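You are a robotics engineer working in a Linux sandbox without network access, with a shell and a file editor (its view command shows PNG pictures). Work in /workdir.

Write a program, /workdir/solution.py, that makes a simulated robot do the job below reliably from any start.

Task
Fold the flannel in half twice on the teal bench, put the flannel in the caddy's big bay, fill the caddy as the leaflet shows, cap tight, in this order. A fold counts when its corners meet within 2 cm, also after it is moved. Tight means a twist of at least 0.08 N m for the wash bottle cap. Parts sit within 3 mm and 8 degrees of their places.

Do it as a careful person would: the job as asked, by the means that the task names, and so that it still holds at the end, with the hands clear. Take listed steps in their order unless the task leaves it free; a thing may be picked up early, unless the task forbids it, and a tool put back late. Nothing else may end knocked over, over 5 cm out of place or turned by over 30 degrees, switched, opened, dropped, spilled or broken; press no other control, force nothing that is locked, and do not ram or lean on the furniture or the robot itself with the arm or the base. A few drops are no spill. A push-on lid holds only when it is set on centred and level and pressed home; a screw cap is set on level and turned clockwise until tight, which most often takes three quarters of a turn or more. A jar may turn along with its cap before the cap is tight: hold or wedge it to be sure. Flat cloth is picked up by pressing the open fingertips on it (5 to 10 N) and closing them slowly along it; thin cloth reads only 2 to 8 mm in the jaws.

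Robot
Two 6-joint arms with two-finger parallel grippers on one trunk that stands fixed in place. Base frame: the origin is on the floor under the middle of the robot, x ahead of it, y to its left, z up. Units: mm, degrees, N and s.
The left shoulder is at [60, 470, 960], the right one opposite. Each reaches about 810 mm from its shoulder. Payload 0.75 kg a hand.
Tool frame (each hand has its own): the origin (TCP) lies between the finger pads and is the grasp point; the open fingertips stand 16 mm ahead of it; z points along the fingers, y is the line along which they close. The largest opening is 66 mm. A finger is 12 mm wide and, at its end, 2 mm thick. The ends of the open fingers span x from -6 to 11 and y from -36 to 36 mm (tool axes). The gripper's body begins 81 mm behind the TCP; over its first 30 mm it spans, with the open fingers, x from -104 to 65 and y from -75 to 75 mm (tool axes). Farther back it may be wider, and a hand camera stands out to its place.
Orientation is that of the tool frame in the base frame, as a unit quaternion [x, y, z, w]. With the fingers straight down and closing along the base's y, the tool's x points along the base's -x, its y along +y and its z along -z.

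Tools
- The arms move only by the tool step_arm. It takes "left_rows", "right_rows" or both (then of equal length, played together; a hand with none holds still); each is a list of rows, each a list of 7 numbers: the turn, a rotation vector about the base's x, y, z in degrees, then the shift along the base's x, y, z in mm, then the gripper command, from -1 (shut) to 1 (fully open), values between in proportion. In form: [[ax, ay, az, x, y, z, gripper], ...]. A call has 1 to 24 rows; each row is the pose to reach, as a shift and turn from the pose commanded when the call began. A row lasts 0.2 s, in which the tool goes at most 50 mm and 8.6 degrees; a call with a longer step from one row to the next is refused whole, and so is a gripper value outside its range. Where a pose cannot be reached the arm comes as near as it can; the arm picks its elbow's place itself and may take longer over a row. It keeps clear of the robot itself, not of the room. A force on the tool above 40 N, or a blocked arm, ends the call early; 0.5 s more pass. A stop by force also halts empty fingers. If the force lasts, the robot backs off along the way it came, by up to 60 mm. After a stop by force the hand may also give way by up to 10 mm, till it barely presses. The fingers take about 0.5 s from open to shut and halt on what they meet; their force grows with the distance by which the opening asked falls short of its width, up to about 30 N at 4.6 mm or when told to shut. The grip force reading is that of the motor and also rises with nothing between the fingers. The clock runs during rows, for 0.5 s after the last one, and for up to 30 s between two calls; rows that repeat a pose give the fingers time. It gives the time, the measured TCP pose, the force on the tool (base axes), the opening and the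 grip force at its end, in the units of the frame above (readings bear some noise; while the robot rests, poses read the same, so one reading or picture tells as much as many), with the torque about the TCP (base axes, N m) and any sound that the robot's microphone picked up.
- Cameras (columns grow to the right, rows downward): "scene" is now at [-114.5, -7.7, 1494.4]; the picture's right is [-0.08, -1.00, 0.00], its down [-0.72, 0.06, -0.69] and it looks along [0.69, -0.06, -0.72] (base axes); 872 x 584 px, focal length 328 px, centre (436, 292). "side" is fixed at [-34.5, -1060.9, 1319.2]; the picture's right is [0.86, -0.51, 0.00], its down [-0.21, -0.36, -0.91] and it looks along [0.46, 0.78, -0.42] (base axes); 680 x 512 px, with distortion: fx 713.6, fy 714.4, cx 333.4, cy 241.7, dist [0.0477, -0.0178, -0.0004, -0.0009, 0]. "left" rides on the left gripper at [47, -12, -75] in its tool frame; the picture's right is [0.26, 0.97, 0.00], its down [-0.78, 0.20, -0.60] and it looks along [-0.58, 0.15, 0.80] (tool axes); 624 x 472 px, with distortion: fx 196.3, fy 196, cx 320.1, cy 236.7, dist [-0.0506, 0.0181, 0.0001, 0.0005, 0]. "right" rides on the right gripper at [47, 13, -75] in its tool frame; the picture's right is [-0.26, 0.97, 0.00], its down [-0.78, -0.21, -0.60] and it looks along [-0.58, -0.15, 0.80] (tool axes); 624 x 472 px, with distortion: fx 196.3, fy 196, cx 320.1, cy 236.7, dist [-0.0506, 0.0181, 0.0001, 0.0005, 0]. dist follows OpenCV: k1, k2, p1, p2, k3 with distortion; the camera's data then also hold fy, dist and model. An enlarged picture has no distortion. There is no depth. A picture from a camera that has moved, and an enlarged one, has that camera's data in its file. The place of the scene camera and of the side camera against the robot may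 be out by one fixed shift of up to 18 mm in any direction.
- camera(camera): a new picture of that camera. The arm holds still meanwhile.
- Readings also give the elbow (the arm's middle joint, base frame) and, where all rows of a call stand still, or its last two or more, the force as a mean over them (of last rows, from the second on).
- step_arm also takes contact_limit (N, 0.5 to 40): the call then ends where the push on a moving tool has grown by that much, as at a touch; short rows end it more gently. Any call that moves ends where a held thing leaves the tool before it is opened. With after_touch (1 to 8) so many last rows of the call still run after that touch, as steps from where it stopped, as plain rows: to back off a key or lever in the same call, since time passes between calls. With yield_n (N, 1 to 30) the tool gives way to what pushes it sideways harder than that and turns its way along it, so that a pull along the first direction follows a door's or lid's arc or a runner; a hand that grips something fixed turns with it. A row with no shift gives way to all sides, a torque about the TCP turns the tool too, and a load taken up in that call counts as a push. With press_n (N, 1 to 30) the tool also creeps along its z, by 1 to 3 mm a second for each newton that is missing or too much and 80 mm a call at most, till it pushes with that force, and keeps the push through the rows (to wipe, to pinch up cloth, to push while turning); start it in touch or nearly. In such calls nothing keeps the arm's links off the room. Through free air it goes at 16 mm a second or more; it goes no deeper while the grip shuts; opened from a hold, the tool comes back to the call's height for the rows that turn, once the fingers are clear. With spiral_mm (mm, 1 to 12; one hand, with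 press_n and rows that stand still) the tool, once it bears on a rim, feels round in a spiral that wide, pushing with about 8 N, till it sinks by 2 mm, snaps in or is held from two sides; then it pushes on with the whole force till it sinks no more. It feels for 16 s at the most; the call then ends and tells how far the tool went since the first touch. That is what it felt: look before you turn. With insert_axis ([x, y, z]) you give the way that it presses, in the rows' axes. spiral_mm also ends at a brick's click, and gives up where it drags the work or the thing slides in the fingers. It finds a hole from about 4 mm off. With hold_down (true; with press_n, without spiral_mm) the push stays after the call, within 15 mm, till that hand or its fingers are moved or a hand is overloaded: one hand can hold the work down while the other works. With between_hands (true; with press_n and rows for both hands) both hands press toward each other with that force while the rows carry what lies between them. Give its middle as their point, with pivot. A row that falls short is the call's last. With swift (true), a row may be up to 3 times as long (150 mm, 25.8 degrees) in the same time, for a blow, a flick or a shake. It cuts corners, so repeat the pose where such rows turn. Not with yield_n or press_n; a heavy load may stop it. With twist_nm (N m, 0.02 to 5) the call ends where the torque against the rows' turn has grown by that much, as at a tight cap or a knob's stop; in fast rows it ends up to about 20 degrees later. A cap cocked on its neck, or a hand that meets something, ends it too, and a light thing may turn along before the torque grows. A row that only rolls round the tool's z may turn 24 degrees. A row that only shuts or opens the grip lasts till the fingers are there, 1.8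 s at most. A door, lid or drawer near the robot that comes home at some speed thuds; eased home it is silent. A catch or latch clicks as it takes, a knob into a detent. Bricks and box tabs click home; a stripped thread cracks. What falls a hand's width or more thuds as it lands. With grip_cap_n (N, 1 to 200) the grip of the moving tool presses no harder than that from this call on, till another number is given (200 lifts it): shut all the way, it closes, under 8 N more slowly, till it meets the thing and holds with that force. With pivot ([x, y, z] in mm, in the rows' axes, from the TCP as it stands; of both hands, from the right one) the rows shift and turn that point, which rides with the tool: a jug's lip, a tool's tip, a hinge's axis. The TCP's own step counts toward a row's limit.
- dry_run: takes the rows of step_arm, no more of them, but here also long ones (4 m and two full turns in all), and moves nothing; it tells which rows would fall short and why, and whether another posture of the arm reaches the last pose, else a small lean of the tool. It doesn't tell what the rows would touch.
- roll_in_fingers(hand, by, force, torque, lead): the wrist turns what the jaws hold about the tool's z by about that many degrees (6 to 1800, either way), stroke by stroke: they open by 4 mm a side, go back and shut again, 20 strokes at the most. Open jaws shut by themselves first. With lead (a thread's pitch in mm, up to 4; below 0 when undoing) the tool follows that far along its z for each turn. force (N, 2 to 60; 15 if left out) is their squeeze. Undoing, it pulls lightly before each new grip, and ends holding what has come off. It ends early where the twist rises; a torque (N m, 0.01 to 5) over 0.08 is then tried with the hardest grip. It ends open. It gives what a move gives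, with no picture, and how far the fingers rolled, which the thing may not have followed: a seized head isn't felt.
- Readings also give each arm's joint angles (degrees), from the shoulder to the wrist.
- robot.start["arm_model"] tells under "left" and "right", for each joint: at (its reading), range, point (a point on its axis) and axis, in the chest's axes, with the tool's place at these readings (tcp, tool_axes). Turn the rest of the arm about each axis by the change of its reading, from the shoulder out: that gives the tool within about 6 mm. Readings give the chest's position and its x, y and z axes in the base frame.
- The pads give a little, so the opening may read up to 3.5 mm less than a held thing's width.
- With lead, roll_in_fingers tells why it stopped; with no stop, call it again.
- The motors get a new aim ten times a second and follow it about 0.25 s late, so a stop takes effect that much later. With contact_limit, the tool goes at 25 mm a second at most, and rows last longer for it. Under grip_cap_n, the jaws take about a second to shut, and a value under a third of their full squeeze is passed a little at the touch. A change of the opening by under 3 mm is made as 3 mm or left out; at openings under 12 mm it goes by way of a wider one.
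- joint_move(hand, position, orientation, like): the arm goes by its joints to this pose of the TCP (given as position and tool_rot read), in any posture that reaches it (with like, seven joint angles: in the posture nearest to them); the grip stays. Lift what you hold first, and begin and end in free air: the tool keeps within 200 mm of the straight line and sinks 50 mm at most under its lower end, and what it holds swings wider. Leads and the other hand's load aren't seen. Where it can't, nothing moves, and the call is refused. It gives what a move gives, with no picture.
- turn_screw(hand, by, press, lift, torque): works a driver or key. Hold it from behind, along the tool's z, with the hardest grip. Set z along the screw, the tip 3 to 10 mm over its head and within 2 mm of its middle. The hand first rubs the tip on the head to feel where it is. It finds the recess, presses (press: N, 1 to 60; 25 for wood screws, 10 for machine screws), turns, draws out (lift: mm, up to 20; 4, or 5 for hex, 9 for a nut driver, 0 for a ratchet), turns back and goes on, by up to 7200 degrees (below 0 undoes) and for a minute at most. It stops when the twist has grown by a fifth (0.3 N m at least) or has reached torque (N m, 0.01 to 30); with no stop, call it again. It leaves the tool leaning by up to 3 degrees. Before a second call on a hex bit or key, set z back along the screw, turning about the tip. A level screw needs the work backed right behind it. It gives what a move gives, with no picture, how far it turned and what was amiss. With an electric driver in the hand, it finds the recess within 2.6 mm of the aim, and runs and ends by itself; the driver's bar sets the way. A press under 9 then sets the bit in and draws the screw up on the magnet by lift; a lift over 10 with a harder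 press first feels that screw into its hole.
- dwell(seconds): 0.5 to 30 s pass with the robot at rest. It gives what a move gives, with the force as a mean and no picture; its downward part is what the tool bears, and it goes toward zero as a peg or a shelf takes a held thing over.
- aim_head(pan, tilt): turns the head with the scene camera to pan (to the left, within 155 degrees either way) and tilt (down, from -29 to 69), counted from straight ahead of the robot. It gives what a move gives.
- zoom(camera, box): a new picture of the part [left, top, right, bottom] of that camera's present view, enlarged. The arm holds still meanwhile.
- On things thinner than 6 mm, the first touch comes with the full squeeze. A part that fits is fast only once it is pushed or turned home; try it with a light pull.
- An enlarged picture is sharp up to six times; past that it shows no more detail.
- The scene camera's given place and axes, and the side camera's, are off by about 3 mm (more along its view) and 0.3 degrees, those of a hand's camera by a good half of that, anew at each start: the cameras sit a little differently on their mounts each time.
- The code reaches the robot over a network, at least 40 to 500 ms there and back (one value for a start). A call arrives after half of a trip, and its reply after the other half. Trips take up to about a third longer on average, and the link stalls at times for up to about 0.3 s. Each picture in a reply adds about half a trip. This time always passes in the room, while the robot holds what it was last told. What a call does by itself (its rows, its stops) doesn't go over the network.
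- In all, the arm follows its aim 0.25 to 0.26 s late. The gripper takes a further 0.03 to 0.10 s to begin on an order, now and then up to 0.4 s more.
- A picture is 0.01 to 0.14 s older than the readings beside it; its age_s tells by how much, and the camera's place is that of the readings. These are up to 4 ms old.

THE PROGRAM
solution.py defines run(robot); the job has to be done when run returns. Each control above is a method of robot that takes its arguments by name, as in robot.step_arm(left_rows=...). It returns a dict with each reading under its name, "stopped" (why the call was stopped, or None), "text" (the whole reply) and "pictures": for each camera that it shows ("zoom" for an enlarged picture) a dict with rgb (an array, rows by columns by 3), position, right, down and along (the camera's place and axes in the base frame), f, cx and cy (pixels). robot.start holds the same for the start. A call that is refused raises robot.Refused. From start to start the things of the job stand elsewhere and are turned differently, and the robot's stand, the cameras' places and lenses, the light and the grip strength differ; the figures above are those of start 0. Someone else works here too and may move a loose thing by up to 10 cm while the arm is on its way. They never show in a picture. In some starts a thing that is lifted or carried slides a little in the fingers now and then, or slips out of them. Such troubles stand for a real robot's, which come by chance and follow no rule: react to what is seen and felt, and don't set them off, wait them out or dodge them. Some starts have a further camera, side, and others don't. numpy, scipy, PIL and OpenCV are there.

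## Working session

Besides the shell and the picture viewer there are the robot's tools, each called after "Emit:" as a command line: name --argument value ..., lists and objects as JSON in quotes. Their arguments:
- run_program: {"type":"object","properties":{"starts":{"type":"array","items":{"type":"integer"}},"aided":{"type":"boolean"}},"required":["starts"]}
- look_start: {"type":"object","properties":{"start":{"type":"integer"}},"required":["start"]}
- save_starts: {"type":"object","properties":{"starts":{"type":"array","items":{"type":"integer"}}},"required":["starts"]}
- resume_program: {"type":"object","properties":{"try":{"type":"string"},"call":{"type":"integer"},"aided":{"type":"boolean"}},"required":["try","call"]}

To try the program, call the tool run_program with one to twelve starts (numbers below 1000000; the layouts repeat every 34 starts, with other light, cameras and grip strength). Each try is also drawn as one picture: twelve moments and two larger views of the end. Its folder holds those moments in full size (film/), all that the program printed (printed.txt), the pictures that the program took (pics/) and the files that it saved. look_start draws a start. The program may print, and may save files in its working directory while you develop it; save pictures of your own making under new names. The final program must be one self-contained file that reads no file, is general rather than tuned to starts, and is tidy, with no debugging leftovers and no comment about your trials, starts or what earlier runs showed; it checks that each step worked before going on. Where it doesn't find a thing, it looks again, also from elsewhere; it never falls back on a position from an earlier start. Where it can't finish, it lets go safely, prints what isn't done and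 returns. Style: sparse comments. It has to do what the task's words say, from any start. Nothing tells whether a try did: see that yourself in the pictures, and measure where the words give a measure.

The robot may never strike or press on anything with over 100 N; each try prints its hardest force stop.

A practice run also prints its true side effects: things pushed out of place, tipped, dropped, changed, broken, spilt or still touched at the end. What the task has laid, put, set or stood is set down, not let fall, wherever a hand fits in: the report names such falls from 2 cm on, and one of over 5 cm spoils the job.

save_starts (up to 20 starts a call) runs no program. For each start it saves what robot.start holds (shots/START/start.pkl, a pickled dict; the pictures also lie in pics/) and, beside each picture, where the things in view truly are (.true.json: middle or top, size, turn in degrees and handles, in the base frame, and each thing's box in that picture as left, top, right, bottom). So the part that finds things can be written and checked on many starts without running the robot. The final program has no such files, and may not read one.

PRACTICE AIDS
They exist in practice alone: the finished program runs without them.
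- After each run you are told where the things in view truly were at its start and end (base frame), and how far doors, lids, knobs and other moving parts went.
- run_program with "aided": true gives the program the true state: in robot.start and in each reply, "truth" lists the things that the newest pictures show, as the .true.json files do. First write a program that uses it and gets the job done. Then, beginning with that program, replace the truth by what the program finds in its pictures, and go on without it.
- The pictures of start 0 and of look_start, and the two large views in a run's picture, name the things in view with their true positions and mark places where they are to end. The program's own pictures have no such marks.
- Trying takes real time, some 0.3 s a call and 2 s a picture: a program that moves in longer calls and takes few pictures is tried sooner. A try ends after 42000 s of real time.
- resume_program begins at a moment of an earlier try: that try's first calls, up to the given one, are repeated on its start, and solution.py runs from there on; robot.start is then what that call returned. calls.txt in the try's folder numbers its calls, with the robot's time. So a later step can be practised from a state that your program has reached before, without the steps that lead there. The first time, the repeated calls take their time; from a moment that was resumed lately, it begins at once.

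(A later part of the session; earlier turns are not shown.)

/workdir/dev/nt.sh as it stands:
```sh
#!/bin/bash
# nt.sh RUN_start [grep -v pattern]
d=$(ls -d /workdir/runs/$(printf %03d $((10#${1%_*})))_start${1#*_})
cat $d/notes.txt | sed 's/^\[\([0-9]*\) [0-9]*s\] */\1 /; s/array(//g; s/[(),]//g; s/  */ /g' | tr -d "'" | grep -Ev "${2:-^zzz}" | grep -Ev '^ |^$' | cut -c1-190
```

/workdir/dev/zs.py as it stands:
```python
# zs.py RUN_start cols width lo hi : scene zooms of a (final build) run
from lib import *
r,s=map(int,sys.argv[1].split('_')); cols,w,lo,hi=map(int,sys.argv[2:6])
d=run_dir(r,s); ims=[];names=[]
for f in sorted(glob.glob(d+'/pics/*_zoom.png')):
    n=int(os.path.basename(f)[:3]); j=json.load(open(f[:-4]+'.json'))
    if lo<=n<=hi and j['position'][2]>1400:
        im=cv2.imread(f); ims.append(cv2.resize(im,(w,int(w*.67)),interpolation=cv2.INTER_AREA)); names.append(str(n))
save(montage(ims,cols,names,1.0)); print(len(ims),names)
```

```bash
cd /workdir/dev; cat pk.py | head -40; for s in 1025 1035 1038 1042; do echo == $s; ./nt.sh 185_$s 'settle|press|slid|line |tips|raised|ridge|outline' | awk '/CHECKPOINT fold2/{p=1} p' | cut -c1-150; done
```

```text
# pk.py RUN[_start] : per look at the packet: call, B/C/D relative to A in the packet's frame (along: + = sticks out; side: + = inside), max
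import sys,glob,re,numpy as np,ast
for a in sys.argv[1:]:
  for d in sorted(glob.glob('/workdir/runs/%s'%(a.replace('_','_start') if '_' in a else a+'_*'))):
    out=[];head=None;ev=''
    for l in open(d+'/notes.txt'):
        m=re.match(r'\[(\d+) \d+s\] *(.*)',l)
        if not m: continue
        n,t=m.groups()
        if t.startswith('packet '):
            yaw,h=map(float,t.split()[-2:]); q=round((45-h)/90)%4; head=yaw+90-90*q; size=re.findall(r'\] \[ ?([\d.]+) +([\d.]+)',t)[0]; stag=re.findall(r'stagger (\d+)',t)
        elif t.startswith(('knock','tuck')): ev+=' K(%s)'%','.join('%.0f'%float(x) for x in t.split()[1:])
        elif t.startswith('crease'): ev+=' X'
        elif t.startswith(('STOPPED','TROUBLE','squared','stowed')): ev+=' '+t[:12]
        elif t.startswith('TRUE flannel'): f=t[t.index('AB'):]; out.append('f'+f.replace(' ','')) if int(f.split()[1])<60 or int(f.split()[3])<60 else 0
        elif t.startswith('TRUE packet'):
            P=np.array(ast.literal_eval(t[t.index('['):t.rindex(']')+1]),float); c,s=np.cos(np.radians(head)),np.sin(np.radians(head))
            Q=(P-P[0])[:,:2]@np.array([[c,-s],[s,c]])
            out.append('%s\n  %s q%d y%.0f %.0fx%.0f %s t%.0f m%s s%s'%(ev,n,q,yaw,*map(float,size),' '.join('%d,%d'%tuple(Q[k].round()) for k in (3,2,1)),float(t.split('top')[1].split()[0]),t.split()[-1],''.join(stag))); ev=''
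    print(d.split('/')[-1],' '.join(out),ev)
== 1025
116 CHECKPOINT fold2
123 TRUE flannel [[436 88 1] [416 73 2] [417 75 1] [430 76 2]] top 28.00 AB 13 DC 2 max 25
124 follow 0.91 935 [-0.08 0.03 0.14 -0.03 0.02 -0. ]
124 packet [[-166.0 105.0] [-32.0 137.0] [-33.0 270.0] [-193.0 249.0]] [157.15 163.27] 97.68 45.00
124 TRUE packet [[436 88 1] [416 73 2] [417 75 1] [430 76 2]] top 28.00 AB 13 DC 2 max 25
142 follow 0.91 944 [ 0.03 -0.02 0.1 -0.04 0.01 -0. ]
142 packet [[-61.0 138.0] [-59.0 267.0] [-190.0 294.0] [-208.0 143.0]] [162.58 154.26] 174.27 45.00
142 TRUE packet [[395 -12 1] [403 -36 2] [401 -35 1] [404 -21 2]] top 31.00 AB 13 DC 2 max 25
142 CHECKPOINT turned
142 knock 160.10 -21.44 -164.51
152 TRUE sided [[442 -54 1] [440 -72 3] [440 -71 1] [445 -63 2]] top 30.00 AB 10 DC 2 max 18
162 follow 0.94 903 [ 0.01 -0. 0.1 -0.03 0.01 0. ]
162 packet [[-31.0 111.0] [-62.0 242.0] [-193.0 231.0] [-173.0 105.0]] [168.07 137.71] -173.11 45.00
162 TRUE packet [[431 -65 1] [435 -72 10] [434 -71 8] [437 -72 2]] top 31.00 AB 9 DC 2 max 12
162 squared 134.05
162 CHECKPOINT squared
163 follow 0.94 888 [ 0.07 -0.03 0.02 -0.03 0.01 0. ]
163 packet [[-31.0 111.0] [-63.0 242.0] [-193.0 231.0] [-173.0 105.0]] [167.57 137.79] -172.99 45.00
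163 TRUE packet [[431 -65 1] [435 -72 10] [434 -71 8] [437 -72 2]] top 31.00 AB 9 DC 2 max 12
181 follow 0.91 945 [-0.07 0.04 0.1 -0.03 0.01 -0. ]
181 packet [[-200.0 119.0] [-70.0 174.0] [-100.0 301.0] [-239.0 256.0]] [148.38 159.86] 107.14 45.00
181 TRUE packet [[386 92 1] [362 81 13] [378 86 2] [377 84 1]] top 31.00 AB 12 DC 20 max 29
198 follow 0.90 940 [-0.02 0. 0.12 -0.04 0.02 0. ]
198 packet [[-258.0 231.0] [-165.0 131.0] [-42.0 203.0] [-131.0 317.0]] [169.28 145.44] 35.82 45.00
198 TRUE packet [[487 124 1] [469 142 14] [479 129 2] [476 129 1]] top 28.00 AB 12 DC 20 max 29
198 CHECKPOINT beside
204 crease 2.90
205 TRUE scooped [[479 137 1] [464 151 2] [465 151 1] [468 141 1]] top 83.00 AB 12 DC 1 max 21
208 TRUE hauled [[675 -43 1] [681 -41 6] [681 -41 3] [669 -35 1]] top 103.00 AB 10 DC 3 max 14
210 TRUE hauled [[670 -117 9] [675 -119 13] [675 -118 11] [663 -110 10]] top 48.00 AB 10 DC 2 max 15
215 follow 0.90 854 [-0.01 -0.01 0.12 -0.03 0.02 -0.01]
215 packet [[-65.0 66.0] [-67.0 -63.0] [82.0 -82.0] [73.0 53.0]] [174.89 150.06] -2.81 45.00
215 TRUE packet [[669 -121 9] [674 -123 13] [674 -122 11] [662 -114 10]] top 42.00 AB 10 DC 2 max 15
215 CHECKPOINT inside
215 knock 147.80 -171.88 -175.76
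222 TRUE dragged [[691 -80 9] [693 -80 11] [693 -80 9] [685 -80 11]] top 38.00 AB 6 DC 2 max 8
226 follow 0.90 831 [ 0.19 -0.1 -0.13 -0.06 0.02 -0.01]
226 packet [[-53.0 93.0] [-35.0 -35.0] [101.0 -45.0] [91.0 96.0]] [161. 143.] 1.77 45.00
226 TRUE packet [[691 -80 9] [693 -80 11] [693 -80 9] [685 -80 11]] top 37.00 AB 6 DC 2 max 8
226 CHECKPOINT inside+
226 knock 141.02 -140.72 -142.30
234 TRUE dragged [[692 -80 9] [693 -80 12] [693 -81 10] [687 -80 15]] top 45.00 AB 8 DC 2 max 8
238 follow 0.92 855 [-0.09 0.08 -0. -0.05 0.03 0.01]
238 packet [[-43.0 93.0] [-37.0 -24.0] [101.0 -39.0] [94.0 95.0]] [166. 138.] -0.44 45.00
238 TRUE packet [[692 -80 9] [693 -80 12] [693 -81 10] [687 -80 15]] top 42.00 AB 8 DC 2 max 8
238 stowed [140.31 132.54] [-41.12 -32.44 0. ] [109.9 94.92 0. ]
238 CHECKPOINT stowed
238 END wall 1192.83 cpu 14.24
== 1035
121 CHECKPOINT fold2
126 TRUE flannel [[294 273 1] [269 269 3] [260 266 1] [277 259 1]] top 30.00 AB 22 DC 10 max 35
127 follow 0.92 852 [-0.08 0.02 0.14 -0.01 0.01 -0.01]
127 packet [[-253.0 136.0] [-106.0 137.0] [-90.0 271.0] [-248.0 276.0]] [149.6 160.46] 87.73 45.00
127 TRUE packet [[294 273 1] [269 269 3] [260 266 1] [277 259 1]] top 30.00 AB 22 DC 10 max 35
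145 follow 0.91 850 [ 0. -0. 0.14 -0.01 0.01 0. ]
145 packet [[-41.0 135.0] [-45.0 282.0] [-181.0 290.0] [-191.0 141.0]] [161.6 161.1] 178.03 45.00
145 TRUE packet [[313 161 1] [321 133 3] [321 126 1] [328 143 1]] top 23.00 AB 23 DC 7 max 36
145 CHECKPOINT turned
145 knock 160.97 -34.05 -191.86
155 TRUE sided [[363 99 3] [344 89 4] [340 89 1] [353 94 1]] top 36.00 AB 11 DC 5 max 25
165 follow 0.92 804 [ 0.04 -0.01 0.09 -0.01 0.01 -0. ]
165 packet [[-14.0 109.0] [-42.0 224.0] [-172.0 215.0] [-169.0 106.0]] [178. 124.] -175.17 45.00
165 TRUE packet [[361 92 5] [344 89 4] [340 89 1] [351 92 3]] top 37.00 AB 10 DC 5 max 22
165 squared 119.25
165 CHECKPOINT squared
166 follow 0.92 804 [ 0.01 0. 0.07 -0.01 0.01 0. ]
166 packet [[-14.0 109.0] [-42.0 224.0] [-171.0 217.0] [-169.0 106.0]] [178. 124.] -175.52 45.00
166 TRUE packet [[361 92 5] [344 89 4] [340 89 1] [351 92 3]] top 37.00 AB 10 DC 5 max 22
183 follow 0.92 852 [-0.03 0.01 0.12 -0.01 0.01 -0. ]
183 packet [[-209.0 105.0] [-75.0 167.0] [-106.0 294.0] [-262.0 241.0]] [152.13 167.79] 109.79 45.00
183 TRUE packet [[280 248 1] [252 233 4] [248 231 2] [265 234 1]] top 21.00 AB 21 DC 5 max 36
205 follow 0.92 853 [-0.02 0. 0.15 -0.01 0.01 0. ]
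205 packet [[-252.0 224.0] [-150.0 120.0] [-36.0 199.0] [-141.0 316.0]] [146.52 168.1 ] 40.42 45.00
205 TRUE packet [[397 283 1] [374 304 3] [370 308 2] [378 291 1]] top 21.00 AB 21 DC 6 max 37
205 CHECKPOINT beside
211 crease 3.40
212 TRUE scooped [[395 281 1] [371 302 4] [367 306 2] [376 290 1]] top 74.00 AB 21 DC 6 max 38
215 TRUE hauled [[589 99 18] [585 122 6] [585 126 1] [581 110 10]] top 104.00 AB 16 DC 6 max 32
217 TRUE hauled [[596 -18 9] [586 20 11] [587 26 9] [584 6 9]] top 68.00 AB 27 DC 6 max 45
222 follow 0.90 699 [ 0.1 0.04 -0.05 0.03 0.02 0.02]
222 packet [[-68.0 52.0] [-62.0 -92.0] [101.0 -103.0] [80.0 39.0]] [184.94 151.48] 0.29 45.00
222 TRUE packet [[596 -18 9] [587 20 11] [588 25 9] [584 5 9]] top 53.00 AB 26 DC 5 max 44
229 TRUE dragged [[595 1 9] [585 40 11] [586 45 9] [582 25 9]] top 35.00 AB 27 DC 5 max 45
233 follow 0.92 773 [-0.02 -0.05 0.01 0. 0. -0. ]
233 packet [[-72.0 75.0] [-71.0 -77.0] [76.0 -97.0] [75.0 60.0]] [159.28 170.75] -3.13 45.00
233 TRUE packet [[594 1 9] [583 41 11] [585 46 9] [581 26 9]] top 34.00 AB 28 DC 6 max 46
233 CHECKPOINT inside
233 knock 166.95 -156.19 -188.47
240 TRUE dragged [[595 77 10] [589 81 12] [591 80 9] [591 79 9]] top 45.00 AB 5 DC 4 max 7
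244 follow 0.91 772 [-0.07 0.04 0.12 -0.01 0.02 -0.01]
244 packet [[-54.0 95.0] [-48.0 -19.0] [95.0 -25.0] [112.0 92.0]] [167.11 120.89] -2.12 45.00
244 TRUE packet [[594 76 10] [589 81 12] [591 80 9] [591 79 9]] top 44.00 AB 4 DC 4 max 7
244 stowed [140.84 124.16] [-47.86 -25.08 0. ] [103.2 87.99 0. ]
244 CHECKPOINT stowed
244 END wall 1160.48 cpu 13.90
== 1038
105 CHECKPOINT fold2
112 TRUE flannel [[393 178 1] [337 159 2] [341 157 1] [368 152 1]] top 41.00 AB 36 DC 5 max 59
113 follow 0.95 926 [ 0.14 -0.07 -0.13 -0.01 -0.02 0.01]
113 packet [[-182.0 129.0] [-16.0 144.0] [-17.0 273.0] [-174.0 274.0]] [164.5 168.11] 90.86 45.00
113 TRUE packet [[393 178 1] [337 159 2] [341 157 1] [368 152 1]] top 41.00 AB 36 DC 5 max 59
133 follow 0.96 930 [-0.01 0. -0.11 -0.01 -0.01 -0. ]
133 packet [[-48.0 123.0] [-18.0 264.0] [-175.0 289.0] [-190.0 141.0]] [175.6 164.8] 171.68 45.00
133 TRUE packet [[305 83 1] [322 20 1] [322 27 1] [329 56 1]] top 37.00 AB 36 DC 7 max 65
133 CHECKPOINT turned
133 knock 169.78 -43.68 -177.72
143 TRUE sided [[337 2 4] [364 -16 1] [359 -15 1] [370 -2 1]] top 31.00 AB 33 DC 5 max 33
153 follow 0.96 928 [-0.01 0. -0.11 -0.01 -0.01 -0. ]
153 packet [[-7.0 104.0] [-42.0 247.0] [-171.0 218.0] [-175.0 125.0]] [176. 145.] -175.60 45.00
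153 TRUE packet [[337 3 1] [364 -16 1] [359 -15 1] [370 -1 1]] top 29.00 AB 33 DC 5 max 33
153 squared 133.30
153 CHECKPOINT squared
154 follow 0.95 917 [ 0.02 -0.01 -0.13 -0.01 -0.01 0. ]
154 packet [[-7.0 104.0] [-42.0 247.0] [-171.0 218.0] [-175.0 125.0]] [176. 145.] -175.60 45.00
154 TRUE packet [[337 3 1] [364 -16 1] [359 -15 1] [370 -1 1]] top 29.00 AB 33 DC 5 max 33
175 follow 0.95 926 [-0.04 0.02 -0.09 -0.01 -0.01 -0. ]
175 packet [[-182.0 103.0] [-55.0 185.0] [-111.0 294.0] [-256.0 230.0]] [157.37 169.91] 118.82 45.00
175 TRUE packet [[297 148 1] [254 111 1] [258 113 1] [294 120 1]] top 30.00 AB 28 DC 4 max 57
192 follow 0.95 926 [ 0.02 -0.01 -0.11 -0.01 -0.01 0. ]
192 packet [[-257.0 232.0] [-164.0 121.0] [-47.0 203.0] [-140.0 317.0]] [151.04 169.43] 37.86 45.00
192 TRUE packet [[412 164 1] [371 202 1] [374 198 1] [385 162 1]] top 30.00 AB 27 DC 5 max 56
192 CHECKPOINT beside
198 crease 2.80
199 TRUE scooped [[409 170 1] [365 210 1] [369 206 1] [380 170 1]] top 74.00 AB 29 DC 6 max 59
201 TRUE hauled [[604 -14 24] [586 37 1] [588 32 1] [576 3 15]] top 105.00 AB 34 DC 5 max 59
203 TRUE hauled [[596 -108 13] [582 -42 10] [583 -44 9] [567 -81 9]] top 49.00 AB 40 DC 2 max 68
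208 follow 0.95 859 [-0.02 -0.01 -0.11 -0.01 -0. -0.01]
208 packet [[-73.0 89.0] [-68.0 -70.0] [88.0 -73.0] [76.0 78.0]] [167.97 175.54] 0.28 45.00
208 TRUE packet [[596 -108 13] [582 -41 10] [583 -44 9] [567 -81 9]] top 45.00 AB 40 DC 3 max 69
208 CHECKPOINT inside
208 knock 177.64 -153.51 -184.44
216 TRUE dragged [[594 -38 9] [584 -24 10] [586 -26 9] [570 -33 9]] top 53.00 AB 25 DC 3 max 25
220 follow 0.97 876 [ 0.03 0. -0.13 -0.01 -0.01 0. ]
220 packet [[-72.0 95.0] [-35.0 -39.0] [93.0 -19.0] [79.0 96.0]] [176.33 139.74] 7.77 45.00
220 TRUE packet [[594 -37 9] [584 -24 9] [586 -26 9] [570 -33 9]] top 51.00 AB 24 DC 3 max 24
220 CHECKPOINT inside+
220 knock 137.86 -140.03 -136.88
228 TRUE dragged [[596 -44 9] [593 -24 9] [595 -26 9] [576 -28 9]] top 46.00 AB 26 DC 3 max 26
232 follow 0.96 868 [ 0.01 -0. -0.14 -0.01 -0.01 0. ]
232 packet [[-63.0 95.0] [-37.0 -31.0] [98.0 -25.0] [88.0 96.0]] [176.37 132.11] 4.61 45.00
232 TRUE packet [[596 -45 9] [593 -24 9] [595 -26 9] [576 -28 9]] top 46.00 AB 26 DC 3 max 26
232 stowed [144.89 126.18] [-50.86 -28.98 0. ] [107. 95.84 0. ]
232 CHECKPOINT stowed
232 END wall 1048.62 cpu 12.76
== 1042
137 CHECKPOINT fold2
144 TRUE flannel [[282 278 1] [266 258 5] [266 253 3] [273 262 3]] top 29.00 AB 18 DC 5 max 30
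145 follow 0.95 875 [ 0.12 -0.01 -0.16 -0.01 -0.01 -0.01]
145 packet [[-230.0 133.0] [-94.0 133.0] [-88.0 273.0] [-226.0 288.0]] [157.99 153.7 ] 87.48 45.00
145 TRUE packet [[282 278 1] [266 258 5] [266 253 3] [273 262 3]] top 29.00 AB 18 DC 5 max 30
163 follow 0.95 874 [ 0. -0. -0.16 -0.01 -0.01 0. ]
163 packet [[-13.0 144.0] [-37.0 281.0] [-178.0 278.0] [-197.0 148.0]] [185. 151.] -179.61 45.00
163 TRUE packet [[312 132 1] [333 117 5] [337 117 3] [328 124 3]] top 30.00 AB 18 DC 4 max 29
163 CHECKPOINT turned
163 knock 171.22 -40.24 -174.94
173 TRUE sided [[352 96 1] [355 88 2] [358 88 1] [350 89 4]] top 28.00 AB 8 DC 3 max 10
183 follow 0.97 830 [ 0.07 -0.01 -0.25 -0. -0.02 -0. ]
183 packet [[7.0 111.0] [-37.0 242.0] [-176.0 222.0] [-158.0 104.0]] [176.21 140.04] -170.86 45.00
183 TRUE packet [[352 89 1] [355 88 3] [357 88 1] [349 89 3]] top 25.00 AB 4 DC 3 max 8
183 squared 125.21
183 CHECKPOINT squared
184 follow 0.95 828 [-0.01 -0.01 -0.24 -0.01 -0.02 0. ]
184 packet [[7.0 111.0] [-37.0 242.0] [-176.0 222.0] [-158.0 104.0]] [176.21 140.04] -170.86 45.00
184 TRUE packet [[352 89 1] [355 88 3] [357 88 1] [349 89 3]] top 25.00 AB 4 DC 3 max 8
201 follow 0.96 872 [-0.06 0.02 -0.15 -0.01 -0.01 -0. ]
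201 packet [[-159.0 105.0] [-45.0 186.0] [-119.0 301.0] [-239.0 219.0]] [144.72 157.24] 124.40 45.00
201 TRUE packet [[270 207 1] [268 198 5] [267 190 2] [267 197 3]] top 29.00 AB 11 DC 9 max 17
219 follow 0.95 876 [-0.01 0. -0.13 -0.01 -0.01 -0. ]
219 packet [[-242.0 222.0] [-153.0 113.0] [-42.0 202.0] [-142.0 304.0]] [146.61 150.84] 40.47 45.00
219 TRUE packet [[371 291 1] [365 293 4] [356 293 2] [361 293 2]] top 30.00 AB 10 DC 9 max 15
219 CHECKPOINT beside
225 crease 8.60
226 TRUE scooped [[365 301 1] [359 302 4] [350 302 2] [354 302 2]] top 66.00 AB 11 DC 9 max 15
229 TRUE hauled [[549 150 1] [544 154 3] [536 158 1] [539 156 1]] top 101.00 AB 12 DC 9 max 15
231 TRUE hauled [[569 44 9] [562 49 12] [554 53 11] [558 50 11]] top 43.00 AB 13 DC 9 max 18
236 follow 0.96 853 [ 0.04 -0. -0.16 -0.01 -0.01 0. ]
236 packet [[-71.0 58.0] [-56.0 -84.0] [84.0 -80.0] [62.0 69.0]] [151.15 155.82] 5.27 45.00
236 TRUE packet [[571 46 9] [565 53 12] [556 56 11] [560 53 11]] top 40.00 AB 13 DC 10 max 18
236 CHECKPOINT inside
236 knock 148.12 -156.74 -183.94
242 TRUE dragged [[594 78 9] [592 80 15] [583 80 10] [586 79 9]] top 48.00 AB 8 DC 10 max 11
246 follow 0.96 764 [ 0.1 -0.03 -0.34 -0.03 -0.01 -0.01]
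246 packet [[-52.0 96.0] [-42.0 -27.0] [96.0 -36.0] [109.0 94.0]] [165.24 136.04] -1.45 45.00
246 TRUE packet [[594 78 9] [592 80 15] [582 80 10] [586 79 9]] top 47.00 AB 8 DC 11 max 12
252 TRUE dragged [[575 52 9] [573 62 10] [563 64 10] [566 63 9]] top 37.00 AB 14 DC 10 max 17
256 follow 0.97 885 [-0.05 0.03 -0.21 -0.01 -0.02 0.01]
256 packet [[-69.0 78.0] [-66.0 -61.0] [74.0 -70.0] [67.0 78.0]] [150. 151.] 0.10 45.00
256 TRUE packet [[575 52 9] [573 62 10] [563 64 10] [566 63 9]] top 37.00 AB 14 DC 10 max 17
256 CHECKPOINT inside+
256 knock 145.18 -160.84 -161.14
264 TRUE dragged [[594 78 9] [593 80 12] [584 80 9] [587 79 9]] top 48.00 AB 7 DC 9 max 10
268 follow 0.96 768 [-0.02 -0. -0.25 -0.02 -0. -0.01]
268 packet [[-49.0 96.0] [-40.0 -23.0] [101.0 -32.0] [111.0 93.0]] [164.27 131.03] -1.37 45.00
268 TRUE packet [[594 78 9] [593 80 12] [584 80 9] [587 79 9]] top 48.00 AB 7 DC 9 max 10
268 stowed [141.91 122.07] [-46.96 -23.05 0. ] [106.1 97.87 0. ]
268 CHECKPOINT stowed
268 END wall 1198.26 cpu 15.17
```

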